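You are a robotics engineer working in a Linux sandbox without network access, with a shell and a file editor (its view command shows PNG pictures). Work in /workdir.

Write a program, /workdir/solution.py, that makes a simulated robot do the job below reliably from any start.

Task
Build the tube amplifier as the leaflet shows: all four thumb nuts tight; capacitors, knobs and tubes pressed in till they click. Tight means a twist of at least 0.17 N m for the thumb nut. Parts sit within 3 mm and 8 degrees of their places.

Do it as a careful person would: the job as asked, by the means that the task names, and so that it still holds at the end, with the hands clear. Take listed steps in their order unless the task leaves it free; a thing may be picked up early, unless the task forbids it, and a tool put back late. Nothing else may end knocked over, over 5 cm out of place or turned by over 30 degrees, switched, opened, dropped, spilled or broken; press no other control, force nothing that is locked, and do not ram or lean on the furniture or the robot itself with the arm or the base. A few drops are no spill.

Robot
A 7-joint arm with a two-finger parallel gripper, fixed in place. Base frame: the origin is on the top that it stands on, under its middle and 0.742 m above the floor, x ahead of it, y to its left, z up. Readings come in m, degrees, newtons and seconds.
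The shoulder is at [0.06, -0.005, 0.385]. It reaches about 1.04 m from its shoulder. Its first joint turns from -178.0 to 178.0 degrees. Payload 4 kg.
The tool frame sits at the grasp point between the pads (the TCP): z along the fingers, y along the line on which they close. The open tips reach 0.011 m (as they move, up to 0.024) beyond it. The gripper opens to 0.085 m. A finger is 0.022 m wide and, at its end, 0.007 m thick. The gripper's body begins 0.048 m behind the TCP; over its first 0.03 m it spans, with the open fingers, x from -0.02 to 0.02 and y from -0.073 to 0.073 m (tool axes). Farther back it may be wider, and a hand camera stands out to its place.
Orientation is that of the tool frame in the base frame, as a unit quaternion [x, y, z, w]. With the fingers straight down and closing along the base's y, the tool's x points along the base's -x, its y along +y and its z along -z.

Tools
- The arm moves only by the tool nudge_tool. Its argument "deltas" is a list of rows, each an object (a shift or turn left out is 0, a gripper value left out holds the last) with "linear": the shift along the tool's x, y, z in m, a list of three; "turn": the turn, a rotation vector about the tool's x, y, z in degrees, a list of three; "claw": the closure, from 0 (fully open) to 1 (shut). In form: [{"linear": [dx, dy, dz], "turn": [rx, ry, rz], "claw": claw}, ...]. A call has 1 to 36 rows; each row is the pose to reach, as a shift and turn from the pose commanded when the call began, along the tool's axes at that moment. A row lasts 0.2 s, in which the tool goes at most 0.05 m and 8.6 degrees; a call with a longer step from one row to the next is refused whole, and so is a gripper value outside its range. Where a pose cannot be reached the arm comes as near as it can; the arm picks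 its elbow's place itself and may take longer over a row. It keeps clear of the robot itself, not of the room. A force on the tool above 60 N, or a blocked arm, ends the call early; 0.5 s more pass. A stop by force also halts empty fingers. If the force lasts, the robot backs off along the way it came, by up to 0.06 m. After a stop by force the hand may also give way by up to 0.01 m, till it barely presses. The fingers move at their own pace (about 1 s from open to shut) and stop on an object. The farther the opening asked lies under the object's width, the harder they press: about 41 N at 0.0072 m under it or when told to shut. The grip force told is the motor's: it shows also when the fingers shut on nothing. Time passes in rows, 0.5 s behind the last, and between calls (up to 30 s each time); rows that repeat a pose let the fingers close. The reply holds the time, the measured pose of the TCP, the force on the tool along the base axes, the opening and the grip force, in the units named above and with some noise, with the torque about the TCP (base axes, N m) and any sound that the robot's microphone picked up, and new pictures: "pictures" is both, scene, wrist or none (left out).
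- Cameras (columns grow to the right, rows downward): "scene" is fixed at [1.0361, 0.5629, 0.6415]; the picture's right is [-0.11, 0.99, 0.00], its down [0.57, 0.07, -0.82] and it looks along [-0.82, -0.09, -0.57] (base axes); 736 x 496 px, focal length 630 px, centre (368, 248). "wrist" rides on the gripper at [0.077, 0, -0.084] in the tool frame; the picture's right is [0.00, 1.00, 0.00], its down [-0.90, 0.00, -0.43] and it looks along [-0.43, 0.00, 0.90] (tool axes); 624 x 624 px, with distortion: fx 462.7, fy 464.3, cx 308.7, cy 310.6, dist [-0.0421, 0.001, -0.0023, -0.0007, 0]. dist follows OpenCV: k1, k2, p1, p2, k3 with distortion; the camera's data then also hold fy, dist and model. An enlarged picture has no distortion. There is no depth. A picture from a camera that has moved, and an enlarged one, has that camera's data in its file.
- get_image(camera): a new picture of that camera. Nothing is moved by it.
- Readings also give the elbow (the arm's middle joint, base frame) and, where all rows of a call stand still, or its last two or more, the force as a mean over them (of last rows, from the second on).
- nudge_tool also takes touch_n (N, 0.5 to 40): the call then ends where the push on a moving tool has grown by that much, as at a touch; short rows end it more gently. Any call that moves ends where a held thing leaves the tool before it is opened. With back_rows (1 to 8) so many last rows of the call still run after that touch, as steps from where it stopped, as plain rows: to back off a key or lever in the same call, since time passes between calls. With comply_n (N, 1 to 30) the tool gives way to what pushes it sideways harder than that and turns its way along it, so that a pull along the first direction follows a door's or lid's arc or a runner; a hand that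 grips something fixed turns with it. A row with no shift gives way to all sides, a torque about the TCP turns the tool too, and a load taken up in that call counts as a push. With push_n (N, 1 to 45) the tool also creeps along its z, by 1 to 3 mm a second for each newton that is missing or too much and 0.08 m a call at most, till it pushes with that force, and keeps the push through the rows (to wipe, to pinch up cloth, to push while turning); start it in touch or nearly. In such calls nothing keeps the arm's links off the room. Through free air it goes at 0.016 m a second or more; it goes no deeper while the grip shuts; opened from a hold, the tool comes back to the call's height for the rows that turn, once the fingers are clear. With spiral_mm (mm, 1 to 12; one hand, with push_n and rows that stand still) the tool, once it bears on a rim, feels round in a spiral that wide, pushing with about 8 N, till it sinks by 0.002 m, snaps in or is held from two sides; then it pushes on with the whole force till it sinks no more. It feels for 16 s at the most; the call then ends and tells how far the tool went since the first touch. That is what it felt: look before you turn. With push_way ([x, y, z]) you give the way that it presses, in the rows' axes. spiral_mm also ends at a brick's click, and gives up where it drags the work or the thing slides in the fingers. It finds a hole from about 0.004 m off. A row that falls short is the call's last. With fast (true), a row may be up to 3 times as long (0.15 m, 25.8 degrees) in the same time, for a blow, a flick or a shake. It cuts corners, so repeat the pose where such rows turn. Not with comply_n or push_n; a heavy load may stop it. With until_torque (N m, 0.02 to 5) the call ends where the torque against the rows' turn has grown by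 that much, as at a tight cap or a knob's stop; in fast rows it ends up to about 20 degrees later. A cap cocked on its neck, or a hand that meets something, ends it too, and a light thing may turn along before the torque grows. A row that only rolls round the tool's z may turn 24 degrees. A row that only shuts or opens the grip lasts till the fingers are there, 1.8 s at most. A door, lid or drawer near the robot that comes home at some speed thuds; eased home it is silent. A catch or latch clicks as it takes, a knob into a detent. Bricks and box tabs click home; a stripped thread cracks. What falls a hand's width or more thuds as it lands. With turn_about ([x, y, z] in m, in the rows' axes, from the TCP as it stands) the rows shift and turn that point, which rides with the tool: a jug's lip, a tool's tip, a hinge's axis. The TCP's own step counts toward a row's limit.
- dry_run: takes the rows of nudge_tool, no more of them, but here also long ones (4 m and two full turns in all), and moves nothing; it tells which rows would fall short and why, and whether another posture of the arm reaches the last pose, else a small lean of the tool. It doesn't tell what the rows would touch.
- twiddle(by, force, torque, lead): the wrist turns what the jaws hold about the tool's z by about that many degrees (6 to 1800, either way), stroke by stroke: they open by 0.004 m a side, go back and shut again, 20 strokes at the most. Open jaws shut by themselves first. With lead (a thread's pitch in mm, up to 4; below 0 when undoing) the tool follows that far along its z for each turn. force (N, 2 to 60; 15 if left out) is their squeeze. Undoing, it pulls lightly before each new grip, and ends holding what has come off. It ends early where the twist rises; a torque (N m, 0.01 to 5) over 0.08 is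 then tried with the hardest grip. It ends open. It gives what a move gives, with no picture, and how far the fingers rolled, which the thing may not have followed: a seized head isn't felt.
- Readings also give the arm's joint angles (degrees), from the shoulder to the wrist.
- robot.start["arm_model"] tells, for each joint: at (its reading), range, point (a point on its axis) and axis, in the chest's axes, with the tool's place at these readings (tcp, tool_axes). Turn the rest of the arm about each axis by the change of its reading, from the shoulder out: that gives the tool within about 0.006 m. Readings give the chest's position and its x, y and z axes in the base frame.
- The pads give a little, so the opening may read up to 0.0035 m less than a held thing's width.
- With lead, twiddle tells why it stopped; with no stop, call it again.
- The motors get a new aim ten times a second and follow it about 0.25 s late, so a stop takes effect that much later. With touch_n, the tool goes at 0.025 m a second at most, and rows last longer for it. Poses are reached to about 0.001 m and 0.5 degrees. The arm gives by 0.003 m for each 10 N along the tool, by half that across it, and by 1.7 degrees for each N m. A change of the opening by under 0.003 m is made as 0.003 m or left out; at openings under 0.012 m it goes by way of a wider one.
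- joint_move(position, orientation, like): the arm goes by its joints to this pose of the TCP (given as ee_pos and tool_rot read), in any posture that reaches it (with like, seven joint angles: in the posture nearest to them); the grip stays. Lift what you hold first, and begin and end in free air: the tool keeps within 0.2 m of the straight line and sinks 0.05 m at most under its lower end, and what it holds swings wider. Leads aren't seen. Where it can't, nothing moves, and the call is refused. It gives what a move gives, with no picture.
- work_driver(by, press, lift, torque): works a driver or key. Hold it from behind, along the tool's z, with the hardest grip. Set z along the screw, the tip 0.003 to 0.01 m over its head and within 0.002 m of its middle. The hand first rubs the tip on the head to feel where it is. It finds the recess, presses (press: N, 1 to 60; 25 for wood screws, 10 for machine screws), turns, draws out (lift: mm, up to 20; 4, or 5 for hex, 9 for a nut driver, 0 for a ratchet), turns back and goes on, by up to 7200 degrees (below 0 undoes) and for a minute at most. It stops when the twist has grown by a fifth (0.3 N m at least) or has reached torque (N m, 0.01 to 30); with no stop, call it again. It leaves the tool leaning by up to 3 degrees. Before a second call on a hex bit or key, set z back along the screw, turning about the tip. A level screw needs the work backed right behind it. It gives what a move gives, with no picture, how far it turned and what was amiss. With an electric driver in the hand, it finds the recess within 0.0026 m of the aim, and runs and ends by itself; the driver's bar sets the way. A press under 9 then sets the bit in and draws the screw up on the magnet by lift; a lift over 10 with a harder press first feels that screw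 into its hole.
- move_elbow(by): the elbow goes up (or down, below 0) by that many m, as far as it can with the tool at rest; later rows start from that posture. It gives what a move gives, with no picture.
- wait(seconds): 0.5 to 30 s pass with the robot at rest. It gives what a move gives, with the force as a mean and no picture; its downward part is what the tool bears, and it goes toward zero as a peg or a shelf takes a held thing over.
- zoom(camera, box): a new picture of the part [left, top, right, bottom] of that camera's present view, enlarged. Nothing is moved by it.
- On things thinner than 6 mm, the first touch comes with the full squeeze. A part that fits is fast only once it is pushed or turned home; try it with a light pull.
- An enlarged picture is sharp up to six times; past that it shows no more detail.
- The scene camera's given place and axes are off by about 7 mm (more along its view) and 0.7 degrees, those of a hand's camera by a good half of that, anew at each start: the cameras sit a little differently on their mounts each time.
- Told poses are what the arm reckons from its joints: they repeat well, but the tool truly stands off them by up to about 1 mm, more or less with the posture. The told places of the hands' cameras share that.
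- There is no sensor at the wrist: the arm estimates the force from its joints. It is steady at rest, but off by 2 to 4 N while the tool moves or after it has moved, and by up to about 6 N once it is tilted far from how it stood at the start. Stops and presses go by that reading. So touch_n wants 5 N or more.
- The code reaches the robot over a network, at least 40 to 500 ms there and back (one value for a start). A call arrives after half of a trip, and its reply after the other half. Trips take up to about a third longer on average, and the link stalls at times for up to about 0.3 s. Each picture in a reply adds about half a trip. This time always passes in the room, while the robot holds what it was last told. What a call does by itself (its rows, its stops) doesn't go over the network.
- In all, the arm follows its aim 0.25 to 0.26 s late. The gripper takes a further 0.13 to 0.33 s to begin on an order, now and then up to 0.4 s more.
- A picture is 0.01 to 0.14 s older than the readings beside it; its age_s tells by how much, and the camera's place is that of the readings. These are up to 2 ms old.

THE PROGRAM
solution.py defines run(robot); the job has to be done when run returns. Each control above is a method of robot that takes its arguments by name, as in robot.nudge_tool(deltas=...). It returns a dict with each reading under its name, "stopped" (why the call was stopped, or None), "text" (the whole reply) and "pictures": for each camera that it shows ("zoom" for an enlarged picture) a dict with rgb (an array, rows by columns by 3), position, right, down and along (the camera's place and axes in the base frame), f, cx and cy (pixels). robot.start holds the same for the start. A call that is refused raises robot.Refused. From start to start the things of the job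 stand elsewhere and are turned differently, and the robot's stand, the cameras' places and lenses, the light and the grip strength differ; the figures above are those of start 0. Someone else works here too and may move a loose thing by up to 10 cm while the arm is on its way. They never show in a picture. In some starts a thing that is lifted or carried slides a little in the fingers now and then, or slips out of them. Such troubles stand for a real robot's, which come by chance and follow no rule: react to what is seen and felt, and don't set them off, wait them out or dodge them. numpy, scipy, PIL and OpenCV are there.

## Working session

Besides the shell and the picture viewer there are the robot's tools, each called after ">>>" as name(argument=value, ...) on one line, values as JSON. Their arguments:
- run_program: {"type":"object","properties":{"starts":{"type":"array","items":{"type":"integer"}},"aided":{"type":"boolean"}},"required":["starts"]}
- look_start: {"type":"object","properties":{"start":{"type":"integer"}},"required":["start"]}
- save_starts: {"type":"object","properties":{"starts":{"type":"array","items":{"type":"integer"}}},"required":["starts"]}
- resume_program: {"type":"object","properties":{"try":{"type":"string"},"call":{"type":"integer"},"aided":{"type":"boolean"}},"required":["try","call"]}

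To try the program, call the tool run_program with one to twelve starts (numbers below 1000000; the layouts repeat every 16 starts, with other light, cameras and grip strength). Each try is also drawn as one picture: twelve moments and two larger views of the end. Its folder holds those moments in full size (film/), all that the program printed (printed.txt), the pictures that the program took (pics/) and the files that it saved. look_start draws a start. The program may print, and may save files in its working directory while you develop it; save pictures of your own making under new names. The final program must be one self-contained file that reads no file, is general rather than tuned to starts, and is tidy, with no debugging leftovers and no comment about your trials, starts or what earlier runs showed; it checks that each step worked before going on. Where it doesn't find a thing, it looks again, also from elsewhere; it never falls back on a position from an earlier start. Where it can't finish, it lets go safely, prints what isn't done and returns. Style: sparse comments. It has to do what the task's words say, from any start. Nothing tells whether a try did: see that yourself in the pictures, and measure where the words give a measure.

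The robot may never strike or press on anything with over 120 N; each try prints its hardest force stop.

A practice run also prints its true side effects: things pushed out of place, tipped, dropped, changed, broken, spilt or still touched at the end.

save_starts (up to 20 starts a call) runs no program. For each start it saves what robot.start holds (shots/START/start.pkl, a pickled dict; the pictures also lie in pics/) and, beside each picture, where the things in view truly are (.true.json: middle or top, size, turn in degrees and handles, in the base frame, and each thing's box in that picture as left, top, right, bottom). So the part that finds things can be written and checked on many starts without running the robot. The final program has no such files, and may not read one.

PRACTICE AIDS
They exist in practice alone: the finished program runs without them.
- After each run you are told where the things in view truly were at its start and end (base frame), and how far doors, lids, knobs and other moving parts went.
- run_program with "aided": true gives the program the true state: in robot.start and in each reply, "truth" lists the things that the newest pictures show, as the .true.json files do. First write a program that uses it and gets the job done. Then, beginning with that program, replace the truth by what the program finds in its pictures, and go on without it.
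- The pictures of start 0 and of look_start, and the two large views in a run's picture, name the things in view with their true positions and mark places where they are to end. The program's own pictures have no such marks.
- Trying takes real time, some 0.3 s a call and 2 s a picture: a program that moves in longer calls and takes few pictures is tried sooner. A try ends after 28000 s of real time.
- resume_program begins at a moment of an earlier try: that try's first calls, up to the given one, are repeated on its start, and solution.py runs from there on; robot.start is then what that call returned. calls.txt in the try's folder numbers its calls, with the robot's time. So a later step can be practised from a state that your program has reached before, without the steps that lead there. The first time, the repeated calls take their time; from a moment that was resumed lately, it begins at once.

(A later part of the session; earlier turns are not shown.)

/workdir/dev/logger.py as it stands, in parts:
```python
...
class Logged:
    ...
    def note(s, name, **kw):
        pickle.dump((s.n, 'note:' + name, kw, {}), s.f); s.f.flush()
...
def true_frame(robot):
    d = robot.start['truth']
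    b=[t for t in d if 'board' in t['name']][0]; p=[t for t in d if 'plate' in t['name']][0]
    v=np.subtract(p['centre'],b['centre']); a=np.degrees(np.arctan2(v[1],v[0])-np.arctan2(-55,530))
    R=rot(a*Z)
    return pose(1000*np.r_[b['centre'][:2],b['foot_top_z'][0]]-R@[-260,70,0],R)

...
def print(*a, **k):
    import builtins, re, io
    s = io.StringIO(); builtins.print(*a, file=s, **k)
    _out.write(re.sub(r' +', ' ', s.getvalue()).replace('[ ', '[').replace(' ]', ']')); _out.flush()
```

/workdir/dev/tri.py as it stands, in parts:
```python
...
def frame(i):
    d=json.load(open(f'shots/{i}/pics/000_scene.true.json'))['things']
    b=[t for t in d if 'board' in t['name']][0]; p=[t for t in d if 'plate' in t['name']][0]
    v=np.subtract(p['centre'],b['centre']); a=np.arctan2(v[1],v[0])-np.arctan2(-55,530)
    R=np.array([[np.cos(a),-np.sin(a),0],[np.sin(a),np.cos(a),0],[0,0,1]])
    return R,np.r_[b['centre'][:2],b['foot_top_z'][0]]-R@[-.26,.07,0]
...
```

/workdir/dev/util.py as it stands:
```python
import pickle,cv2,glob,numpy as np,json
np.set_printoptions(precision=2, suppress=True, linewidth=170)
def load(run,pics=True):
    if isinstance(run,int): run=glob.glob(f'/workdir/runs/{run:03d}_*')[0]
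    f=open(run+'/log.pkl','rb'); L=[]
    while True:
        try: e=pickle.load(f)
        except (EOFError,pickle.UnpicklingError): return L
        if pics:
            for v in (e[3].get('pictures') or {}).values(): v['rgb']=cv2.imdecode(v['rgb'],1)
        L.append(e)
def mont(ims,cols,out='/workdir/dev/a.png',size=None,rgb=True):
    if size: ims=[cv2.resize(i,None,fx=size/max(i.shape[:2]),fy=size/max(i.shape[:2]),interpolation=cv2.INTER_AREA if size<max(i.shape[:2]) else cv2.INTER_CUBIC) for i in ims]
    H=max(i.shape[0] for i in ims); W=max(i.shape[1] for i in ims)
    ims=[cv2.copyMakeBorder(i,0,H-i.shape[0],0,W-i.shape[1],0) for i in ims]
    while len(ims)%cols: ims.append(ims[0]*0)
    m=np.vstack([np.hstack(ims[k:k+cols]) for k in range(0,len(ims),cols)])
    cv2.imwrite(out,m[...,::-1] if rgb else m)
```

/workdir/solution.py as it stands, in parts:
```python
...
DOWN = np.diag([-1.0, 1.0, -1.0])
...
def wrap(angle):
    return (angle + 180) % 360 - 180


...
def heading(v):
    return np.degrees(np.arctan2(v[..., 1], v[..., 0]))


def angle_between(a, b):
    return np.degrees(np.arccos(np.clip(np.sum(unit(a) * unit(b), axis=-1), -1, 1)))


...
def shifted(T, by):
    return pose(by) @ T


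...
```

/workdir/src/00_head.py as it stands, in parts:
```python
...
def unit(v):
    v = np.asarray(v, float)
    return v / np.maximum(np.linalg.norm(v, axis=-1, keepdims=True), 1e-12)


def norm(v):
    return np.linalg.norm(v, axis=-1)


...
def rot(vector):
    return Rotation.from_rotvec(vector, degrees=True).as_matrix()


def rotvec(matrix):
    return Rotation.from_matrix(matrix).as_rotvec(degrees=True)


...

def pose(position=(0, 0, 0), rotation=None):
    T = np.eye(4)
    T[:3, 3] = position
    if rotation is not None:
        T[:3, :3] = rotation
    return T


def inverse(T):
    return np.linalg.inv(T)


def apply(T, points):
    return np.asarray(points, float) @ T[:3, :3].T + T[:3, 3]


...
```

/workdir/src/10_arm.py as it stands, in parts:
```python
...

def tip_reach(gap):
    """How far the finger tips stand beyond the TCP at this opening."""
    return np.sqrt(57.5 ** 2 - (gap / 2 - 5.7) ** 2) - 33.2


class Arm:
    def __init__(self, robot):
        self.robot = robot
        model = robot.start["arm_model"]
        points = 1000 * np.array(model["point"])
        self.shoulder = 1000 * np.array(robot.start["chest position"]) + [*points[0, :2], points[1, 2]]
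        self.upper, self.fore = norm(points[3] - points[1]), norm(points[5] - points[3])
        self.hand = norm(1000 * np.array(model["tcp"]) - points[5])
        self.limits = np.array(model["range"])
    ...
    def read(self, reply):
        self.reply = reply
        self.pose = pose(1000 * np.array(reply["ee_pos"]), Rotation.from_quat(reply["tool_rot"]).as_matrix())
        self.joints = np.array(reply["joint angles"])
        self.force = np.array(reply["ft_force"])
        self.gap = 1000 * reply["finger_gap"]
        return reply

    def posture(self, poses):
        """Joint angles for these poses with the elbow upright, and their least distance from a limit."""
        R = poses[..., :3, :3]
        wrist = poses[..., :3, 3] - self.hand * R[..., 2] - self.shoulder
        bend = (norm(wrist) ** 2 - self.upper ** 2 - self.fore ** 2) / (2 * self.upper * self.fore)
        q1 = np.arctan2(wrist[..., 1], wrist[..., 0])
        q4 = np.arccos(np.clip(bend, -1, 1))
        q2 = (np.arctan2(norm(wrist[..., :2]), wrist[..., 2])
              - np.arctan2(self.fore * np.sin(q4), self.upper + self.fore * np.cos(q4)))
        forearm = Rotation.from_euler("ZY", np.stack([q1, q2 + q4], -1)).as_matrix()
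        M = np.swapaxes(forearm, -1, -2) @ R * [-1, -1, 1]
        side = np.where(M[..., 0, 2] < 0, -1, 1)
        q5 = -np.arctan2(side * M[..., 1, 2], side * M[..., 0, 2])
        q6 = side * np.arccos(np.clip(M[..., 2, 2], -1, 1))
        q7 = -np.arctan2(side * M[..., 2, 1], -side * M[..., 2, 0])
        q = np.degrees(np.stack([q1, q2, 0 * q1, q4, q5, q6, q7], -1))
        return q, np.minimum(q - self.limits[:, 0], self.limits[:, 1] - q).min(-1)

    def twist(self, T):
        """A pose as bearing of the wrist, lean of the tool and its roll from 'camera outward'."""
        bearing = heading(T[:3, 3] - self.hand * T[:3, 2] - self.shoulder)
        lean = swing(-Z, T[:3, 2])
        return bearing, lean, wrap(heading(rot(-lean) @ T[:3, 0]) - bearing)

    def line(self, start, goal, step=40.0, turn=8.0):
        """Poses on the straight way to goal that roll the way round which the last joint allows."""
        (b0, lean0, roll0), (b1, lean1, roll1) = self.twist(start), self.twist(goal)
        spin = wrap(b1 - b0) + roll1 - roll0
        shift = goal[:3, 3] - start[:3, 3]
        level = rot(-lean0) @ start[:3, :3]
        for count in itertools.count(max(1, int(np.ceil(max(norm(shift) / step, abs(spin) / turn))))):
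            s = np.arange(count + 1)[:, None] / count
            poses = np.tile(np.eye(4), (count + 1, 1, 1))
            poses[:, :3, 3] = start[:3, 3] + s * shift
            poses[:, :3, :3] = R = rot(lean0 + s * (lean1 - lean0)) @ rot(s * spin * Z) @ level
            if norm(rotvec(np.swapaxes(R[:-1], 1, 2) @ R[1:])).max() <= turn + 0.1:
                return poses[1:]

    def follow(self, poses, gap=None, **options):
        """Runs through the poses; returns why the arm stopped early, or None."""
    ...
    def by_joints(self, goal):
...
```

```bash
cd /workdir
cat > src/20_vision.py <<'E'
# ---------------------------------------------------------------- seeing

class View:
    """One picture, freed of distortion. mount corrects the place that its camera is told to have."""

    def __init__(self, picture, mount):
        self.rgb = np.asarray(picture["rgb"], np.uint8)
        self.focal = np.array([picture["f"], picture.get("fy", picture["f"])], float)
        self.centre = np.array([picture["cx"], picture["cy"]]) - 0.5
        if picture.get("dist") is not None:
            K = np.array([[self.focal[0], 0, self.centre[0]], [0, self.focal[1], self.centre[1]], [0, 0, 1]])
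            maps = cv2.initUndistortRectifyMap(K, np.array(picture["dist"], float), None, K,
                                               self.rgb.shape[1::-1], cv2.CV_32F)
            self.rgb = cv2.remap(self.rgb, *maps, cv2.INTER_CUBIC, borderMode=cv2.BORDER_REPLICATE)
        axes = Rotation.from_matrix(np.array([picture[key] for key in ("right", "down", "along")]).T)
        self.told = pose(1000 * np.array(picture["position"]), axes.as_matrix())
        self.clear = np.ones(self.rgb.shape[:2], np.uint8)
        self.blurred = {}
        self.remount(mount)

    def remount(self, mount):
        self.pose = self.told @ mount
        self.eye = self.pose[:3, 3]

    def pixels(self, local):
        return local[..., :2] / np.maximum(local[..., 2:], 1) * self.focal + self.centre

    def project(self, points):
        return self.pixels((points - self.eye) @ self.pose[:3, :3])

    def on_plane(self, pixels, height):
        flat = (np.asarray(pixels, float) - self.centre) / self.focal
        ray = flat @ self.pose[:3, :2].T + self.pose[:3, 2]
        return self.eye + ray * (height - self.eye[2]) / ray[..., 2:]

    def scale(self, point):
        """Pixels per mm at that point."""
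        return self.focal[0] / max((point - self.eye) @ self.pose[:3, 2], 1)

    def soft(self, sigma):
        if sigma not in self.blurred:
            self.blurred[sigma] = cv2.GaussianBlur(self.rgb.astype(np.float32), (0, 0), sigma)
        return self.blurred[sigma]

    def shows(self, pixels):
        return sample(self.clear, pixels, cv2.INTER_NEAREST, cv2.BORDER_CONSTANT) > 0

    def cover(self, corners):
        """Marks what lies behind a convex body as not seen."""
        hull = cv2.convexHull(np.clip(self.project(corners), -3e4, 3e4).astype(np.int32))
        cv2.fillConvexPoly(self.clear, hull, 0)


def sample(image, pixels, how=cv2.INTER_LINEAR, border=cv2.BORDER_REPLICATE):
    flat = np.asarray(pixels, np.float32).reshape(-1, 2)
    padded = np.zeros((len(flat) // 256 + 1, 256, 2), np.float32)
    padded.reshape(-1, 2)[:len(flat)] = np.clip(flat, -3e4, 3e4)
    values = cv2.remap(image, padded, None, how, borderMode=border)
    return values.reshape(-1, *image.shape[2:])[:len(flat)].reshape(*np.shape(pixels)[:-1], *image.shape[2:])


def edge_offsets(view, pixels, normals, reach):
    """How far along each normal the clearest edge within reach lies, in pixels, and its contrast."""
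    sigma = 0.7 if reach < 12 else 1.5
    steps = np.linspace(-1.2, 1.2, 49) * reach
    along = normals[:, ::-1] * [1, -1]
    spots = pixels[:, None] + steps[:, None] * normals[:, None]
    profile = sum(sample(view.soft(sigma), spots + k * sigma * along[:, None]) for k in (-2, 0, 2)) / 3
    step = steps[1] - steps[0]
    slope = norm(ndimage.gaussian_filter1d(profile, max(0.6 / step, 0.7), axis=1, order=1, mode="nearest")) / step
    inner = slope[:, 1:-1]
    peaks = np.where((inner >= slope[:, :-2]) & (inner > slope[:, 2:]), inner, 0)
    best = np.argmax(np.sqrt(peaks) * np.exp(-0.7 * (steps[1:-1] / reach) ** 2), axis=1)
    rows = np.arange(len(best))
    before, top, after = slope[rows, best], slope[rows, best + 1], slope[rows, best + 2]
    between = np.clip(0.5 * (before - after) / np.minimum(before - 2 * top + after, -1e-6), -0.5, 0.5)
    return steps[best + 1] + between * step, peaks[rows, best]


def seen_outline(view, shape, T, others=()):
    """The points of the shape's outline, with their tangents, that the view shows if it stands at T."""
    points, tangents = shape.outline(apply(inverse(T), view.eye))
    world = apply(T, points)
    keep = view.shows(view.project(world))
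    keep[keep] = ~hidden(world[keep], view.eye, placed(shape.opaque, T) + list(others))
    return points[keep], tangents[keep]


def fit_edges(sights, spread, reaches):
    """Finds the numbers x that lay outlines on the pictures' edges.

    A sight is (view, points, tangents, locate), where locate(x) takes the points to the camera's frame.
    spread is how far x may be from zero, reaches how far to look for an edge (mm) in each round.
    Returns x and the share of the points that lie on an edge.
    """
    spread = np.array(spread, float)
    x = np.zeros(len(spread))
    sights = [sight for sight in sights if len(sight[1])]
    if not sights:
        return x, 0.0
    for reach in reaches:
        slopes, misses, contrasts, widths = [], [], [], []
        for view, points, tangents, locate in sights:
            local = apply(locate(x), points)
            pixels = view.pixels(local)
            normals = unit(view.pixels(apply(locate(x), points + 0.1 * tangents)) - pixels)[:, ::-1] * [1, -1]
            width = max(reach * view.focal[0] / np.median(local[:, 2]), 2.0)
            miss, contrast = edge_offsets(view, pixels, normals, width)
            moved = [view.pixels(apply(locate(x + 0.01 * e), points)) for e in np.eye(len(x))]
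            slopes.append(np.sum((moved - pixels) * normals, axis=-1).T / 0.01)
            misses.append(miss)
            contrasts.append(contrast)
            widths.append(np.full(len(miss), width))
        J, miss, contrast, width = map(np.concatenate, (slopes, misses, contrasts, widths))
        trust = contrast ** 2 / (contrast ** 2 + 9) / (0.5 * width) ** 2
        change = 0 * x
        for tight in (1, 0.6, 0.4, 0.25, 0.2, 0.2):
            weight = trust / (1 + ((miss - J @ change) / (tight * width)) ** 2) ** 2
            change = np.linalg.solve(J.T * weight @ J + np.diag(spread ** -2), J.T @ (weight * miss) - x / spread ** 2)
        x = x + change
    return x, np.mean((np.abs(miss - J @ change) < 0.4 * width) & (contrast > 1.5))


def nudged(T, x, axes=np.eye(3)):
    """T shifted by x[:3] and turned about its own origin by x[3:], both along the given axes."""
    return pose(T[:3, 3] + axes @ x[:3], rot(axes @ x[3:6]) @ T[:3, :3])


def fit_pose(views, shape, T, spread, reaches, others=(), axes=np.eye(3)):
    """Refines the pose of a shape; returns it with the share of its outline that was found."""
    sights = [(view, *seen_outline(view, shape, T, others),
               lambda x, back=inverse(view.pose): back @ nudged(T, x, axes)) for view in views]
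    x, share = fit_edges(sights, np.maximum(spread, 1e-4), reaches)
    return nudged(T, x, axes), share


E
cat > src/15_shapes.py <<'E'
# ---------------------------------------------------------------- shapes

class Solid:
    """A box, or a cylinder along z, by its middle's pose and its half sizes."""

    def __init__(self, T, half, is_round=False):
        self.T, self.half, self.is_round = T, np.array(half, float), is_round

    def distance(self, points):
        local = np.abs((points - self.T[:3, 3]) @ self.T[:3, :3])
        if self.is_round:
            out = np.stack([np.hypot(local[..., 0], local[..., 1]), local[..., 2]], -1) - self.half[1:]
        else:
            out = local - self.half
        return norm(np.maximum(out, 0)) + np.minimum(out.max(-1), 0)

    def corners(self, grow=0.0):
        return apply(self.T, np.array(list(itertools.product((-1, 1), repeat=3))) * (self.half + grow))


def block(x, y, length, width, low, high):
    return Solid(pose([x, y, (low + high) / 2]), [length / 2, width / 2, (high - low) / 2])


def post(x, y, radius, low, high):
    return Solid(pose([x, y, (low + high) / 2]), [radius, radius, (high - low) / 2], True)


def placed(solids, T):
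    return [Solid(T @ solid.T, solid.half, solid.is_round) for solid in solids]


def hidden(points, eye, solids):
    way = points[:, None] + unit(eye - points)[:, None] * np.geomspace(1, 110, 40)[:, None]
    covered = np.zeros(len(points), bool)
    for solid in solids:
        covered |= solid.distance(way).min(-1, initial=1) < -0.35
    return covered


def rim(x, y, radius, z, outward=1, count=None):
    """A level circle as points, tangents and the normals of the wall that it bounds."""
    turn = np.linspace(0, 2 * np.pi, count or int(12 + 3 * radius), endpoint=False)
    out = np.stack([np.cos(turn), np.sin(turn), 0 * turn], -1)
    return [x, y, z] + radius * out, np.cross(Z, out), outward * out


def border(x, y, length, width, z, step=4.0):
    """The same for a level rectangle, without its corners."""
    sides = []
    for out, half, span in ((X, length, width), (-X, length, width), (Y, width, length), (-Y, width, length)):
        along = np.cross(Z, out)
        points = [x, y, z] + out * half / 2 + np.arange(4 - span / 2, span / 2 - 3, step)[:, None] * along
        sides.append((points, 0 * points + along, 0 * points + out))
    return tuple(np.concatenate(column) for column in zip(*sides))


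class Shape:
    """What a thing fills and the edges that it shows.

    tops bound a face that looks up, bottoms one that looks down; brinks count only where their wall is
    turned away from the eye; rods show their two flanks.
    """

    def __init__(self, solids, tops=(), bottoms=(), brinks=(), rods=(), opaque=None):
        self.solids, self.tops, self.bottoms, self.brinks, self.rods = solids, tops, bottoms, brinks, rods
        self.opaque = solids if opaque is None else opaque

    def outline(self, eye):
        found = []
        for edges, face in ((self.tops, 1), (self.bottoms, -1), (self.brinks, 0)):
            for points, tangents, walls in edges:
                wall_seen = np.sum(unit(eye - points) * walls, axis=-1)
                keep = (wall_seen > 0) | (face * (eye[2] - points[:, 2]) > 0) if face else wall_seen < 0.03
                found.append((points[keep], tangents[keep]))
        for rod in self.rods:
            toward = (eye - rod.T[:3, 3]) * [1, 1, 0]
            near = rod.half[0] / max(norm(toward), 1e-6)
            length = 2 * rod.half[2] * norm(toward) / norm(eye - rod.T[:3, 3])
            if near < 1 and length > 1.5:
                line = rod.T[:3, 3] + np.linspace(-0.9, 0.9, int(length) + 4)[:, None] * rod.half[2] * Z
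                for side in (-1, 1):
                    out = near * unit(toward) + side * np.sqrt(1 - near ** 2) * np.cross(Z, unit(toward))
                    found.append((line + rod.half[0] * out, 0 * line + Z))
        return tuple(np.concatenate(column) for column in zip(*found))


E
cat > dev/env.py <<'E'
import glob,sys
sys.path.insert(0,'/workdir/dev')
from util import *
exec(compile(''.join(open(f).read() for f in sorted(glob.glob('/workdir/src/*.py'))),'ALL','exec'))
def true_pose(r,name,k=0):
    t=[t for t in r['truth'] if name in t['name']][k]
    return pose(1000*np.r_[t['centre'][:2],t['foot_top_z'][0]],rot(t['yaw']*Z))
def draw(view,pts,img=None,k=1,col=(255,0,0)):
    if img is None: img=cv2.resize(view.rgb,None,fx=k,fy=k,interpolation=cv2.INTER_CUBIC)
    for p in (view.project(pts)+.5)*k-.5:
        if np.abs(p).max()<1e4: cv2.circle(img,(int(p[0]*16),int(p[1]*16)),14,col,-1,cv2.LINE_AA,4)
    return img
E
cat > dev/c1.py <<'E'
from env import *
from scipy.optimize import least_squares
C4=[(x,y) for x in (-88,88) for y in (-46,46)]
def board(g):
    t,rh,ro,ri,zs,ro2,ri2,zr,sx,sy,rx,ry,hx,hy=g
    return Shape([post(x,16,14,2,zs) for x in (-55,55)]+[block(0,2.5,26,30,2,25)]+[s for x in (-45,0,45) for s in (block(x,-36,16,16,2,19),post(x,-36,4,19,46))],
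     tops=[rim(x,sy,r,zs) for x in (-sx,sx) for r in (ro,ri)]+[rim(x,ry,r,zr) for x in (-rx,rx) for r in (ro2,ri2)],
     brinks=[border(0,0,200,115,t)]+[rim(x*hx/88,y*hy/46,rh,t,-1) for x,y in C4])
g=np.array([2,3.7,14.5,9.7,36,11.8,9.5,7,55,16,21,43,88,46.])
for run in ('runs/006_start1','runs/006_start4'):
    L=load(run); T0=true_pose(L[0][3],'board')
    V=[View(e[3]['pictures']['wrist'],np.eye(4)) for e in L if e[1]=='get_image']
    V=[v for v in V if norm(v.project(T0[:3,3])-v.centre)<40]
    for v in V: v.clear[370:,:190]=0; v.clear[370:,430:]=0
    m=np.eye(4);T=T0
    for reaches in ([8,8,6,4,3],[2,1.5,1,1]):
        S=[(v,*seen_outline(v,board(g),T),lambda x,v=v:inverse(v.told@nudged(m,x[6:]))@nudged(T,x[:6])) for v in V]
        x,sh=fit_edges(S,[5,5,5,.01,.01,3,5,5,5,.5,.5,.5],reaches)
        m=nudged(m,x[6:]);T=nudged(T,x[:6])
        for v in V: v.remount(m)
    print(run,len(V),sh,m[:3,3],rotvec(m[:3,:3]),T[:3,3]-T0[:3,3])
    Ts=[]
    for v in V:
        Tv,sh=fit_pose([v],board(g),T,[3,3,3,.5,.5,1],[2,1,1]); Ts.append(Tv)
        print('  ',Tv[:3,3]-T[:3,3],rotvec(Tv[:3,:3]@T[:3,:3].T),round(sh,2))
    for name,mk,x0 in [('sock o',lambda x,y,r,z:Shape([],tops=[rim(x,y,r,z)]),(55,16,14.5,36)),('sock i',None,(55,16,9.7,36)),('sock o',None,(-55,16,14.5,36)),('ring o',None,(21,43,11.8,7)),('ring i',None,(21,43,9.5,7)),('hole',1,(88,-46,3.7,2)),('hole',1,(-88,-46,3.7,2)),('shaft',None,(45,-36,2.5,46)),('bush',None,(45,-36,4.5,34))]:
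        sh=Shape([],brinks=[rim(0,0,x0[2],0,-1)]) if mk==1 else Shape([],tops=[rim(0,0,x0[2],0)])
        P=pose([x0[0],x0[1],x0[3]])
        S=[(v,*seen_outline(v,sh,Tv@P,placed(board(g).solids,Tv) if name not in('shaft','bush') else ()),lambda x,v=v,Tv=Tv:inverse(v.pose)@Tv@P@pose(x[:3],np.eye(3)*(1+x[3]/x0[2]))) for v,Tv in zip(V,Ts)]
        x,s=fit_edges(S,[2,2,3,1],[1.5,1,1,.7]); print(name,np.array(x0)+x[[0,1,3,2]],round(s,2),end=' | ')
    print()
E
cd /workdir; PYTHONPATH=dev python3 dev/c1.py
```

```text
Traceback (most recent call last):
  File "/workdir/dev/c1.py", line 1, in <module>
    from env import *
  File "/workdir/dev/env.py", line 3, in <module>
    from util import *
  File "/workdir/dev/util.py", line 1, in <module>
    import pickle,cv2,glob,numpy as np,json
ModuleNotFoundError: No module named 'cv2'
```

```bash
cd /workdir; python3 dev/c1.py
```

```text
runs/006_start1 10 0.9096255636149775 [-2.35 -0.45 -4.28] [-0.14  0.11 -0.44] [-0.13  0.28  1.18]
   [-0.35  0.07  0.22] [0.07 0.18 0.03] 1.0
   [ 0.   -0.1  -0.06] [-0.17  0.01  0.06] 0.98
   [-0.04  0.01  0.02] [0.07 0.1  0.01] 0.97
   [ 0.    0.15 -0.24] [ 0.19 -0.06  0.03] 0.95
   [ 0.1  -0.04  0.14] [0.18 0.14 0.  ] 0.99
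   [0.06 0.13 0.01] [0.27 0.09 0.01] 0.95
   [-0.02  0.33  0.26] [ 0.06  0.06 -0.04] 1.0
   [ 0.02 -0.15  0.13] [-0.02  0.05  0.04] 0.96
   [-0.23 -0.45 -0.08] [0.24 0.15 0.05] 0.96
   [ 0.27 -0.04 -0.03] [0.12 0.17 0.  ] 0.98
sock o [55.04 16.01 14.55 35.87] 1.0 | sock i [55.04 16.01  9.97 35.89] 0.99 | sock o [-55.02  16.04  14.54  35.94] 1.0 | ring o [21.02 42.98 11.89  7.21] 1.0 | ring i [21.03 42.97  9.33  7.26] 1.0 | hole [ 88.1  -46.21   3.78   2.19] 1.0 | hole [-88.05 -46.07   3.82   2.14] 1.0 | shaft [ 45.03 -35.91   2.03  45.78] 0.81 | bush [ 45.01 -36.02   4.6   35.06] 0.84 | 
runs/006_start4 9 0.8691568836712914 [ 3.2   2.68 -1.89] [-0.13  0.12  0.08] [0.21 0.03 0.46]
   [-0.09  0.08 -0.04] [-0.09 -0.04  0.03] 1.0
   [ 0.13 -0.18 -0.31] [ 0.06 -0.09 -0.02] 0.97
   [-0.03  0.15 -0.22] [ 0.31 -0.25  0.05] 0.94
   [-0.14 -0.2  -0.22] [ 0.28 -0.14  0.03] 0.96
   [-0.02 -0.02  0.26] [ 0.27 -0.16  0.04] 0.94
   [ 0.07  0.33 -0.2 ] [ 0.06 -0.06 -0.03] 0.91
   [-0.03  0.03 -0.16] [ 0.21  0.09 -0.04] 0.92
   [-0.05 -0.25  0.43] [ 0.33 -0.09  0.01] 0.94
   [ 0.07 -0.05 -0.14] [ 0.38 -0.02  0.03] 0.97
sock o [55.03 16.02 14.65 35.97] 0.99 | sock i [55.04 16.03  9.87 35.93] 1.0 | sock o [-55.03  16.06  14.64  35.97] 1.0 | ring o [21.01 43.   12.02  7.37] 1.0 | ring i [21.02 42.99  9.19  7.4 ] 1.0 | hole [ 88.02 -46.16   3.69   2.24] 0.99 | hole [-88.09 -46.02   3.75   2.23] 1.0 | shaft [ 45.05 -35.86   2.16  45.53] 0.79 | bush [ 45.02 -36.04   4.73  35.05] 0.84 | 
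```

```bash
cd /workdir; cat > dev/c2.py <<'E'
exec(open('dev/c1.py').read().split("for run in")[0])
CAM=pose([77.3,.7,-84.1],Rotation.from_matrix(np.array([[0,1,0],[-.9028,0,-.43],[-.43,0,.9028]]).T).as_matrix())
PL=Shape([block(0,0,240,150,0,24)],brinks=[border(0,0,239.4,149.4,23)],rods=[post(x,y,3,63,73) for x,y in C4])
PT=Shape([block(0,16,42,42,2,37)],brinks=[border(0,0,200,115,2)]+[rim(x,y,3.75,2,-1) for x,y in C4])
def meas(V,Ts,name,kind,x0,occ=()):
    if kind=='rod': sh=Shape([],rods=[post(0,0,x0[2],-4,4)])
    elif kind=='box': sh=Shape([],brinks=[border(0,0,2*x0[2],2*x0[4],0)])
    else: sh=Shape([],brinks=[rim(0,0,x0[2],0,-1)]) if kind=='hole' else Shape([],tops=[rim(0,0,x0[2],0)])
    P=pose([x0[0],x0[1],x0[3]])
    S=[(v,*seen_outline(v,sh,Tv@P,placed(occ,Tv)),lambda x,v=v,Tv=Tv:inverse(v.pose)@Tv@P@pose(x[:3],np.diag([1+x[3]/x0[2],1+x[3]/(x0[4] if kind=='box' else x0[2]),1]))) for v,Tv in zip(V,Ts)]
    x,s=fit_edges(S,[2,2,3,2],[2,1.5,1,1,.7]); print(name,np.array(x0[:4])+x[[0,1,3,2]],round(s,2),end=' | ')
ims=[]
for run,m in (('runs/006_start1',pose([-2.35,-.45,-4.28],rot([-.14,.11,-.44]))),('runs/006_start4',pose([3.2,2.68,-1.89],rot([-.13,.12,.08])))):
    L=load(run)
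    cams=[]
    for a,b in zip(L,L[1:]):
        if b[1]=='get_image' and 'ee_pos' in a[3]:
            T=pose(1000*np.array(a[3]['ee_pos']),Rotation.from_quat(a[3]['tool_rot']).as_matrix()); d=inverse(T)@View(b[3]['pictures']['wrist'],np.eye(4)).told
            cams.append(np.r_[d[:3,3],rotvec(d[:3,:3]@CAM[:3,:3].T)])
    print(np.mean(cams,0),np.std(cams,0))
    VV=[View(e[3]['pictures']['wrist'],m) for e in L if e[1]=='get_image']
    for v in VV: v.clear[370:,:190]=0; v.clear[370:,430:]=0
    for nm,sh,dz in (('plinth',PL,40),('plate',PT,0)):
        T0=true_pose(L[0][3],nm)
        V=[v for v in VV if norm(v.project(T0[:3,3]+dz*Z)-v.centre)<30]
        T,s=fit_pose(V,sh,T0,[3,3,3,.01,.01,1],[3,2,1,1]); print(nm,len(V),T[:3,3]-T0[:3,3],s)
        Ts=[]
        for v in V:
            Tv,s=fit_pose([v],sh,T,[3,3,3,.01,.01,1],[2,1,1]); Ts.append(Tv); print('  ',Tv[:3,3]-T[:3,3],rotvec(Tv[:3,:3]@T[:3,:3].T)[2].round(2),round(s,2),end='')
        print()
        if nm=='plinth':
            for x,y in C4[:2]: meas(V,Ts,'thread','rod',(x,y,3,68)); meas(V,Ts,'shank','rod',(x,y,3,45)); meas(V,Ts,'tip','top',(x,y,2.3,74)); meas(V,Ts,'hex','top',(x,y,5.5,30))
            meas(V,Ts,'edge','box',(0,0,120,23,75))
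        else:
            o=PT.solids
            meas(V,Ts,'big','hole',(55,16,15.5,2),o);meas(V,Ts,'big','hole',(-55,16,15.5,2),o);meas(V,Ts,'sm','hole',(45,-36,6,2),o);meas(V,Ts,'c','hole',(88,-46,3.75,2),o);meas(V,Ts,'blk','box',(0,16,21,36,21));meas(V,Ts,'edge','box',(0,0,100,2,57.5),o)
        print()
    for v in (VV[-5],VV[-3]):
        tool=v.told@inverse(CAM)
        Yg,Zg=np.meshgrid(np.arange(-60,60,.15),np.arange(30,-35,-.15))
        im=sample(v.rgb,v.project(apply(tool,np.stack([11+0*Yg,Yg,Zg],-1))))
        im=(255*(im/255.)**.6).astype('u1')
        g=85.1 if v is VV[-5] else [e[2]['gap'] for e in L if e[1]=='note:fingers'][2]
        for s in (-1,1):
            for y in (g/2,g/2+7.5):
                for z in (tip_reach(g),tip_reach(g)-37.5): cv2.circle(im,(round((s*y+60)/.15),round((30-z)/.15)),2,(255,0,0),-1)
        ims.append(im)
mont(ims,2)
E
python3 dev/c2.py
```

```text
[ 77.21   0.64 -83.93   0.01  -0.02   0.04] [0.33 0.51 0.3  0.08 0.05 0.11]
plinth 5 [-0.45 -0.55  0.57] 0.8969907407407407
   [-0.22  0.01 -0.15] -0.13 0.97   [ 0.4  -0.3   0.65] -0.05 0.97   [0.37 0.34 0.43] -0.08 0.96   [ 0.1   0.14 -0.04] 0.08 0.99   [0.04 0.4  0.62] 0.05 0.86
thread [-87.94 -45.89   3.    68.  ] 0.92 | shank [-87.93 -46.28   2.78  45.  ] 1.0 | tip [-87.91 -46.07   1.94  74.07] 0.78 | hex [-88.08 -46.25   5.46  31.32] 0.95 | thread [-87.97  46.1    3.05  68.  ] 1.0 | shank [-88.26  45.92   2.77  45.  ] 0.66 | tip [-87.93  46.08   2.27  74.11] 0.79 | hex [-88.19  45.92   5.51  31.4 ] 0.91 | edge [ -0.05  -0.04 119.65  23.08] 0.96 | 
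plate 3 [-0.07 -0.49  2.37] 0.8178438661710037
   [ 0.06 -0.75 -0.46] -0.07 1.0   [-0.06  0.01 -0.12] 0.03 1.0   [0.04 0.   0.2 ] -0.04 1.0
big [55.03 16.   15.92  1.68] 1.0 | big [-54.92  15.99  15.95   1.75] 1.0 | sm [ 45.07 -35.95   5.97   1.77] 1.0 | c [ 87.86 -45.89   3.51   2.02] 1.0 | blk [-0.95 15.98 22.66 33.28] 0.89 | edge [  0.01  -0.   100.05   1.78] 1.0 | 
[ 77.35   0.76 -84.02   0.    -0.02  -0.03] [0.21 0.2  0.23 0.07 0.08 0.06]
plinth 5 [0.58 0.48 0.09] 0.9094922737306843
   [-0.16  0.8   0.07] 0.04 0.83   [-0.09  0.13  0.04] -0.01 0.91   [ 0.06 -0.36 -0.09] -0.04 0.99   [-0.13 -0.05 -0.42] 0.0 0.97   [-0.   -0.53 -0.22] 0.02 0.9
thread [-88.3  -46.01   3.15  68.  ] 0.82 | shank [-88.09 -46.17   2.63  45.  ] 0.86 | tip [-88.3  -46.29   1.88  73.88] 0.84 | hex [-88.27 -46.23   5.61  30.95] 0.87 | thread [-88.17  46.19   3.17  68.  ] 0.98 | shank [-88.32  45.35   2.43  45.  ] 0.73 | tip [-87.94  46.21   2.51  73.57] 0.81 | hex [-88.2   46.08   5.6   31.2 ] 0.91 | edge [ -0.    -0.02 119.67  23.06] 0.95 | 
plate 4 [-0.09 -0.16  2.02] 0.9548563611491108
   [-0.25 -0.23 -0.22] -0.02 1.0   [0.06 0.02 0.02] -0.0 1.0   [0.02 0.24 0.17] 0.01 0.98   [-0.01 -0.05  0.05] -0.01 0.98
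big [54.91 15.95 15.79  1.79] 0.98 | big [-54.94  15.99  15.85   1.29] 1.0 | sm [ 45.01 -35.96   5.86   1.69] 1.0 | c [ 87.62 -45.88   3.34   2.18] 1.0 | blk [-0.93 15.84 22.57 32.93] 0.87 | edge [  0.02  -0.   100.04   1.81] 1.0 | 
```

View /workdir/dev/a.png

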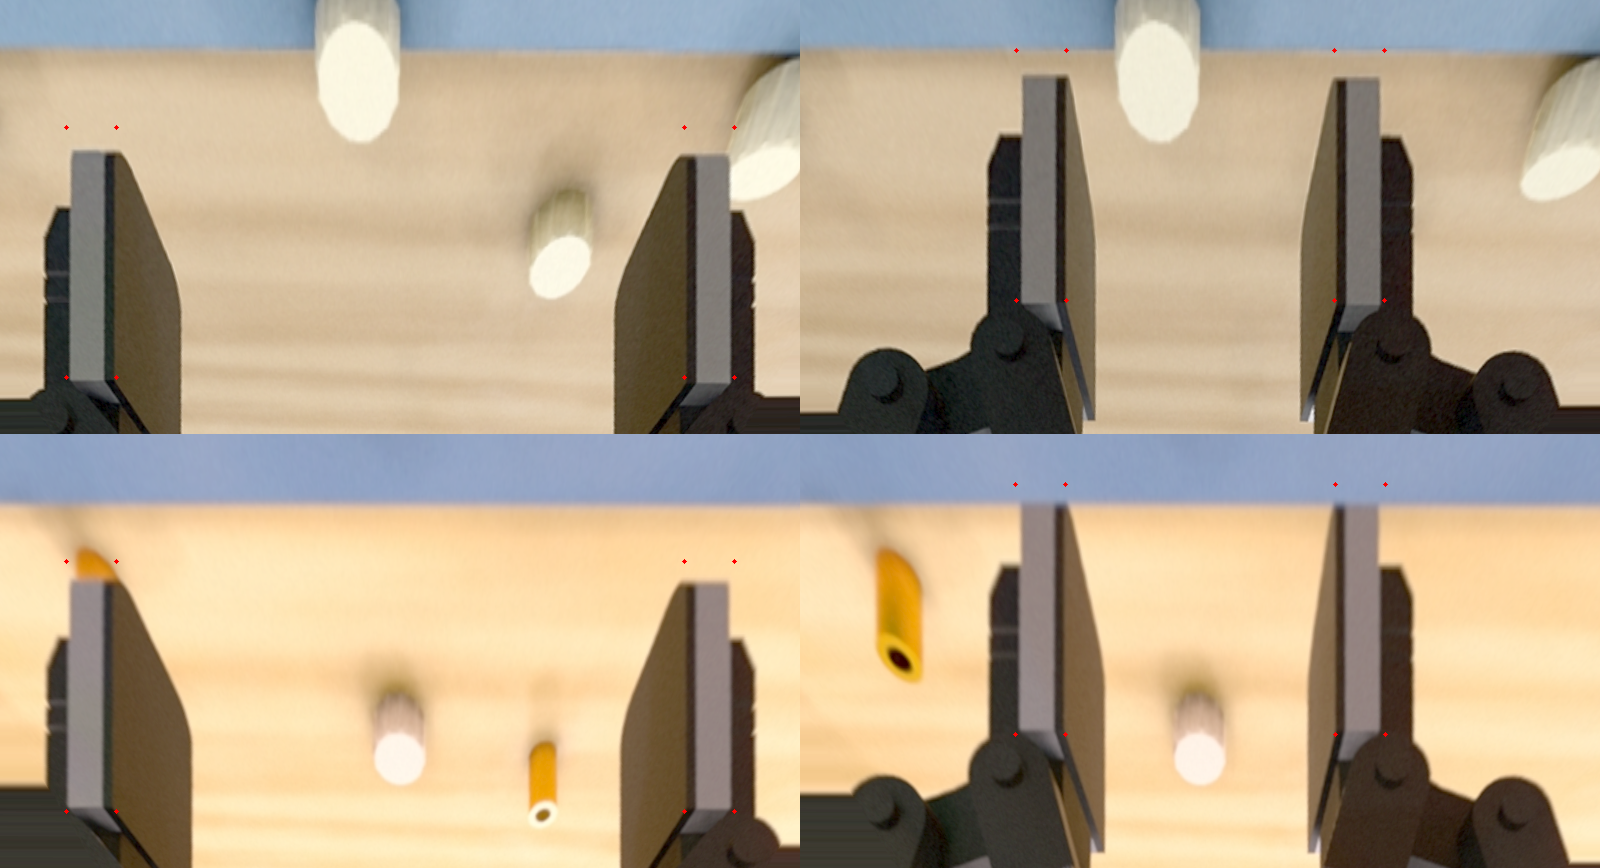

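```bash
cd /workdir
python3 - <<'E'
import re
s=open('src/10_arm.py').read()
a=s.index('    def posture'); b=s.index('        M = np.swapaxes(forearm')
s=s[:a]+'''    def posture(self, poses):
        """Joint angles for these poses, with the elbow as upright as the mast allows, and their least
        distance from a limit."""
        R = poses[..., :3, :3]
        wrist = poses[..., :3, 3] - self.hand * R[..., 2] - self.shoulder
        q1 = np.radians(np.minimum(heading(wrist), LAST_BEARING))
        ahead = wrist[..., 0] * np.cos(q1) + wrist[..., 1] * np.sin(q1)
        near = (norm(wrist) ** 2 + self.upper ** 2 - self.fore ** 2) / (2 * self.upper * np.hypot(ahead, wrist[..., 2]))
        q2 = np.arctan2(ahead, wrist[..., 2]) - np.arccos(np.clip(near, -1, 1))
        fore = Rotation.from_euler("ZY", np.stack([q1, q2], -1)).inv().apply(wrist) - self.upper * Z
        q3 = -np.arctan2(fore[..., 1], fore[..., 0])
        q4 = np.where(near < 1, np.arctan2(norm(fore[..., :2]), fore[..., 2]), 0)
        forearm = (Rotation.from_euler("ZY", np.stack([q1, q2], -1))
                   * Rotation.from_euler("ZY", np.stack([-q3, q4], -1))).as_matrix()
'''+s[b:]
s=s.replace("[q1, q2, 0 * q1, q4","[q1, q2, q3, q4")
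s=s.replace('''        spin = wrap(b1 - b0)''','''        if abs(roll0) > 120 and abs(self.joints[6]) > 90 and roll0 * self.joints[6] < 0:
            roll0 -= 360 * np.sign(roll0)
        spin = wrap(b1 - b0)''')
s=s.replace('''def tip_reach''','''LENS = pose([77.3, 0.7, -84.0], rot(-25.47 * Y) @ rot(90 * Z))
LAST_BEARING = 88.0


def tip_reach''')
s=s.replace('''class Arm:''','''def hand_spheres(gap):
    """The hand as spheres (x, y, z, radius) in the tool frame."""
    half, tip = gap / 2, tip_reach(gap)
    found = [(x, half + y, tip - z, 0) for x in np.linspace(-11, 11, 5) for y in (0, 7.5)
             for z in (0, 4, 9, 15, 22, 30)]
    links = [((-4, 4), (half + 10, tip - 12), (half + 10, tip - 36), 3.5, 5),
             ((-7, 0, 7), (half + 8, tip - 45), (half + 25.5, tip - 51), 7, 3),
             ((-13, 0, 13), (half + 7.5, tip - 45), (13, -77), 6.5, 6),
             ((-6, 6), (half + 25.5, tip - 51), (56 + half / 6, -64 - half / 1.8), 8, 6),
             ((0,), (0, -72), (35, -80), 22, 2),
             ((0,), (0, -110), (0, -140), 42, 2),
             ((0,), (0, -170), (0, -310), 48, 5),
             ((50, 83), (8, -97), (8, -97), 26, 1),
             ((55,), (0, -160), (28, -160), 25, 2)]
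    for xs, first, last, radius, count in links:
        found += [(x, y, z, radius) for x in xs for y, z in np.linspace(first, last, count)]
    return np.unique(np.concatenate([found, np.multiply(found, [1, -1, 1, 1])]), axis=0)


class Arm:''')
open('src/10_arm.py','w').write(s)
E
cat > dev/e5.py <<'E'
STAND=[block(17,47,216,356,75,110),post(-45,165,38,100,900),post(0,0,118,-10,80),post(60,0,50,100,440)]
def clearance(poses,sph,solids):
    P=poses[:,None,:3,3]+np.einsum('nij,kj->nki',poses[:,:3,:3],sph[:,:3])
    return np.min([(s.distance(P)-sph[:,3]).min(-1) for s in solids],0)
def run(robot):
    robot=Logged(robot); a=Arm(robot); M=true_frame(robot)
    leaf=Solid(pose([0,172,-9],rot(-31*X))@pose([0,20,152]),[212,20,155])
    solids=STAND+placed([leaf,block(-530,240,160,160,-10,2000),block(0,0,1200,900,-100,80)],M)
    truth=[]
    def take(r):
        for t in r.get('truth',[]):
            if not any(t['name']==u['name'] and norm(np.subtract(t['centre'],u['centre']))<.004 for u in truth): truth.append(t); print(robot.n,t['name'],t['centre']) if robot.n else 0
    take(robot.start)
    def go(T):
        q,m=a.posture(T); t0=a.reply['time']
        P=a.line(a.aim,T); 
        c=clearance(P,hand_spheres(85),solids).min()
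        if c<5:
            h=max(330,T[2,3],a.aim[2,3]); A=shifted(a.aim,(h-a.aim[2,3])*Z); B=shifted(T,(h-T[2,3])*Z)
            P=np.concatenate([a.line(a.aim,A),a.line(A,B),a.line(B,T)])
        s=a.follow(P); q1=a.joints
        if s or abs(a.joints[2]-q[2])>30:
            try: a.by_joints(T)
            except robot.Refused as e: print('refused',e)
        print('go',len(P),s,round(c),q.round(),q1.round(),norm(a.pose[:3,3]-T[:3,3]).round(1),round(a.reply['time']-t0,1))
    def look(c,dist,want,off=.4):
        b=heading(c-a.shoulder); out=rot(b*Z)@X
        Rs=[a.aim[:3,:3]]+[rot(l*np.cross(out,Z))@rot((b+r+180)*Z)@DOWN@rot(t*Y) for r in range(-135,136,30) for l,t in ((0,0),(0,12),(0,25),(20,0),(20,20),(40,0),(-15,0))]
        ds=[unit(want)]+[rot(k*rot(h*Z)@X)@unit(want) for k in (12,25) for h in range(0,360,60)]
        C=[];cost=[]
        for R in Rs:
            for d in ds:
                l=(R@LENS[:3,:3]).T@-d; l=l[:2]/l[2]
                if abs(l[0])>off or not -off<l[1]<min(off,.1): continue
                T=pose(c+dist*d-R@LENS[:3,3],R); C.append(T); cost.append(angle_between(d,want)/8+abs(a.twist(T)[2]-a.twist(a.aim)[2])/60+angle_between(R[:,2],a.aim[:3,2])/40+norm(l))
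        C=np.array(C); cost=np.array(cost); q,m=a.posture(C)
        cost+=100*(m<8)+100*(clearance(C,hand_spheres(85),solids)<15)+np.maximum(abs(q[:,4])-45,0)/20+10*np.array([hidden(c[None],(T@LENS)[:3,3],STAND)[0] for T in C])
        i=np.argmin(cost)
        if cost[i]>100: print('no view',c); return False
        go(C[i]); return True
    for b in (45,80,15):
        if look(a.shoulder*[1,1,0]+rot(b*Z)@X*500,640,Z,.1): robot.note('high'); take(robot.get_image(camera='wrist'))
    for x,y in ((300,-200),(300,130),(0,60),(-270,40),(-200,-200),(40,-200)):
        if look(apply(M,[x,y,0]),390,Z,.1): robot.note('survey'); take(robot.get_image(camera='wrist'))
    sv=View(robot.start['pictures']['scene'],np.eye(4)); c=apply(a.pose,[20,0,-90]); u=sv.project(c); r=sv.scale(c)*140
    if (u>r*.7).all(): robot.note('hand',T=a.pose); robot.zoom(camera='scene',box=[float(max(0,x)) for x in (u[0]-1.5*r,u[1]-r,u[0]+1.5*r,u[1]+r)])
    todo=[t for t in truth if t['size'][0]<.05]
    while todo:
        t=min(todo,key=lambda t:norm(1000*np.array(t['centre'])-a.pose[:3,3])); todo.remove(t)
        c=1000*np.array(t['centre']); side=np.cross(Z,unit((c-a.shoulder)*[1,1,0]))
        s0=np.sign(((a.pose@LENS)[:3,3]-c)@side)
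        for s in (s0,-s0):
            if look(c,260,Z+s*.4*side):
                l=apply(inverse(a.pose@LENS),c); u=l[:2]/l[2]*463+[309,310]; u=np.clip(u,110,514)
                robot.note('close',t=t); take(robot.zoom(camera='wrist',box=[u[0]-110,u[1]-110,u[0]+110,u[1]+110]))
    robot.note('truth',truth=truth,M=M)
E
cat src/*.py dev/logger.py dev/e5.py > solution.py
```

```text
(no output)
```

>>> run_program(starts=[0,4,11], aided=true)

```text
start 0: the program ran to its end; ended at 122 s after 75 calls; force stops 0; side effects: none; picture: runs/008_start0/film.png
truly, at the start (base frame, m): amplifier plinth middle [0.159, 0.549, 0.044], turned 42.0 degrees; circuit board middle [-0.081, 0.426, 0.03], turned 42.0 degrees; cover plate middle [0.349, 0.741, 0.026], turned 42.0 degrees; brass spacer middle [-0.046, 0.276, 0.021], turned 42.0 degrees; brass spacer middle [-0.009, 0.31, 0.021], turned 42.0 degrees; brass spacer middle [0.197, 0.308, 0.012], turned -108.0 degrees; brass spacer middle [0.153, 0.226, 0.012], turned -61.0 degrees; capacitor middle [-0.002, 0.593, 0.016], turned -54.0 degrees; capacitor middle [0.048, 0.623, 0.016], turned -66.0 degrees; thumb nut middle [0.405, 0.51, 0.004], turned -61.0 degrees; thumb nut middle [0.495, 0.616, 0.004], turned -53.0 degrees; thumb nut middle [0.521, 0.667, 0.01], turned 87.0 degrees; thumb nut middle [0.514, 0.544, 0.004], turned 43.0 degrees; amplifier tube middle [0.151, 0.698, 0.021], turned -103.0 degrees; amplifier tube middle [0.215, 0.857, 0.016], turned 74.0 degrees; control knob middle [0.32, 0.528, 0.016], turned 32.0 degrees
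truly, at the end (base frame, m): amplifier plinth middle [0.159, 0.549, 0.044], turned 42.0 degrees; circuit board middle [-0.081, 0.426, 0.03], turned 42.0 degrees; cover plate middle [0.349, 0.741, 0.026], turned 42.0 degrees; brass spacer middle [-0.046, 0.276, 0.021], turned 42.0 degrees; brass spacer middle [-0.009, 0.31, 0.021], turned 42.0 degrees; brass spacer middle [0.197, 0.308, 0.012], turned -108.0 degrees; brass spacer middle [0.153, 0.226, 0.012], turned -61.0 degrees; capacitor middle [-0.002, 0.593, 0.016], turned -54.0 degrees; capacitor middle [0.048, 0.623, 0.016], turned -66.0 degrees; thumb nut middle [0.405, 0.51, 0.004], turned -61.0 degrees; thumb nut middle [0.495, 0.616, 0.004], turned -53.0 degrees; thumb nut middle [0.521, 0.667, 0.01], turned 87.0 degrees; thumb nut middle [0.514, 0.544, 0.004], turned 43.0 degrees; amplifier tube middle [0.151, 0.698, 0.021], turned -103.0 degrees; amplifier tube middle [0.215, 0.857, 0.016], turned 74.0 degrees; control knob middle [0.32, 0.528, 0.016], turned 32.0 degrees

start 4: the program ran to its end; ended at 81 s after 73 calls; force stops 0; side effects: none; picture: runs/008_start4/film.png
truly, at the start (base frame, m): amplifier plinth middle [0.48, 0.198, 0.039], turned -13.0 degrees; circuit board middle [0.242, 0.324, 0.025], turned -13.0 degrees; cover plate middle [0.747, 0.154, 0.021], turned -13.0 degrees; brass spacer middle [0.139, 0.208, 0.016], turned -13.0 degrees; brass spacer middle [0.188, 0.197, 0.016], turned -13.0 degrees; brass spacer middle [0.281, 0.069, 0.007], turned 79.0 degrees; brass spacer middle [0.43, -0.022, 0.007], turned 10.0 degrees; capacitor middle [0.441, 0.349, 0.011], turned 99.0 degrees; capacitor middle [0.608, 0.305, 0.011], turned -135.0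 degrees; thumb nut middle [0.624, -0.031, -0.001], turned 37.0 degrees; thumb nut middle [0.732, 0.003, 0.008], turned -62.0 degrees; thumb nut middle [0.712, -0.1, -0.001], turned -107.0 degrees; thumb nut middle [0.668, 0.013, 0.008], turned 166.0 degrees; amplifier tube middle [0.554, 0.305, 0.016], turned -52.0 degrees; amplifier tube middle [0.78, 0.298, 0.016], turned 152.0 degrees; control knob middle [0.55, 0.019, 0.006], turned 111.0 degrees
truly, at the end (base frame, m): amplifier plinth middle [0.48, 0.198, 0.039], turned -13.0 degrees; circuit board middle [0.242, 0.324, 0.025], turned -13.0 degrees; cover plate middle [0.747, 0.154, 0.021], turned -13.0 degrees; brass spacer middle [0.139, 0.208, 0.016], turned -13.0 degrees; brass spacer middle [0.188, 0.197, 0.016], turned -13.0 degrees; brass spacer middle [0.281, 0.069, 0.007], turned 79.0 degrees; brass spacer middle [0.43, -0.022, 0.007], turned 10.0 degrees; capacitor middle [0.441, 0.349, 0.011], turned 99.0 degrees; capacitor middle [0.608, 0.305, 0.011], turned -135.0 degrees; thumb nut middle [0.624, -0.031, -0.001], turned 37.0 degrees; thumb nut middle [0.732, 0.003, 0.008], turned -62.0 degrees; thumb nut middle [0.712, -0.1, -0.001], turned -107.0 degrees; thumb nut middle [0.668, 0.013, 0.008], turned 166.0 degrees; amplifier tube middle [0.554, 0.305, 0.016], turned -52.0 degrees; amplifier tube middle [0.78, 0.298, 0.016], turned 152.0 degrees; control knob middle [0.55, 0.019, 0.006], turned 111.0 degrees

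start 11: the program ran to its end; ended at 97 s after 76 calls; force stops 0; side effects: none; picture: runs/008_start11/film.png
truly, at the start (base frame, m): amplifier plinth middle [0.262, 0.495, 0.04], turned 32.0 degrees; circuit board middle [0.004, 0.419, 0.026], turned 32.0 degrees; cover plate middle [0.484, 0.649, 0.021], turned 32.0 degrees; brass spacer middle [0.011, 0.264, 0.017], turned 32.0 degrees; brass spacer middle [0.053, 0.29, 0.017], turned 32.0 degrees; brass spacer middle [0.173, 0.349, 0.017], turned -163.0 degrees; brass spacer middle [0.335, 0.226, 0.008], turned -87.0 degrees; capacitor middle [0.152, 0.391, 0.012], turned -82.0 degrees; capacitor middle [0.153, 0.546, 0.012], turned 61.0 degrees; thumb nut middle [0.515, 0.373, 0.0], turned 152.0 degrees; thumb nut middle [0.721, 0.584, 0.0], turned -166.0 degrees; thumb nut middle [0.645, 0.573, 0.009], turned -58.0 degrees; thumb nut middle [0.595, 0.48, 0.0], turned 136.0 degrees; amplifier tube middle [0.297, 0.673, 0.016], turned 66.0 degrees; amplifier tube middle [0.35, 0.812, 0.007], turned -23.0 degrees; control knob middle [0.214, 0.314, 0.011], turned 84.0 degrees
truly, at the end (base frame, m): amplifier plinth middle [0.262, 0.495, 0.04], turned 32.0 degrees; circuit board middle [0.004, 0.419, 0.026], turned 32.0 degrees; cover plate middle [0.484, 0.649, 0.021], turned 32.0 degrees; brass spacer middle [0.011, 0.264, 0.017], turned 32.0 degrees; brass spacer middle [0.053, 0.29, 0.017], turned 32.0 degrees; brass spacer middle [0.173, 0.349, 0.017], turned -163.0 degrees; brass spacer middle [0.335, 0.226, 0.008], turned -87.0 degrees; capacitor middle [0.152, 0.391, 0.012], turned -82.0 degrees; capacitor middle [0.153, 0.546, 0.012], turned 61.0 degrees; thumb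 nut middle [0.515, 0.373, 0.0], turned 152.0 degrees; thumb nut middle [0.721, 0.584, 0.0], turned -166.0 degrees; thumb nut middle [0.645, 0.573, 0.009], turned -58.0 degrees; thumb nut middle [0.595, 0.48, 0.0], turned 136.0 degrees; amplifier tube middle [0.297, 0.673, 0.016], turned 66.0 degrees; amplifier tube middle [0.35, 0.812, 0.007], turned -23.0 degrees; control knob middle [0.214, 0.314, 0.011], turned 84.0 degrees
```

```bash
cd /workdir; for d in $(ls -d runs/* | tail -3); do ls -l --time-style=full-iso $d/log.pkl; grep -v "^go [0-9]* None" $d/out.txt | head -20; done
```

```text
-rw-r--r-- 1 agent agent 15590343 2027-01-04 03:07:37.493162451 +0000 runs/008_start0/log.pkl
-rw-r--r-- 1 agent agent 19117012 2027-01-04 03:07:27.785162205 +0000 runs/008_start11/log.pkl
refused it found no way there; nothing moved
-rw-r--r-- 1 agent agent 17133069 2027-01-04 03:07:19.145161987 +0000 runs/008_start4/log.pkl
```

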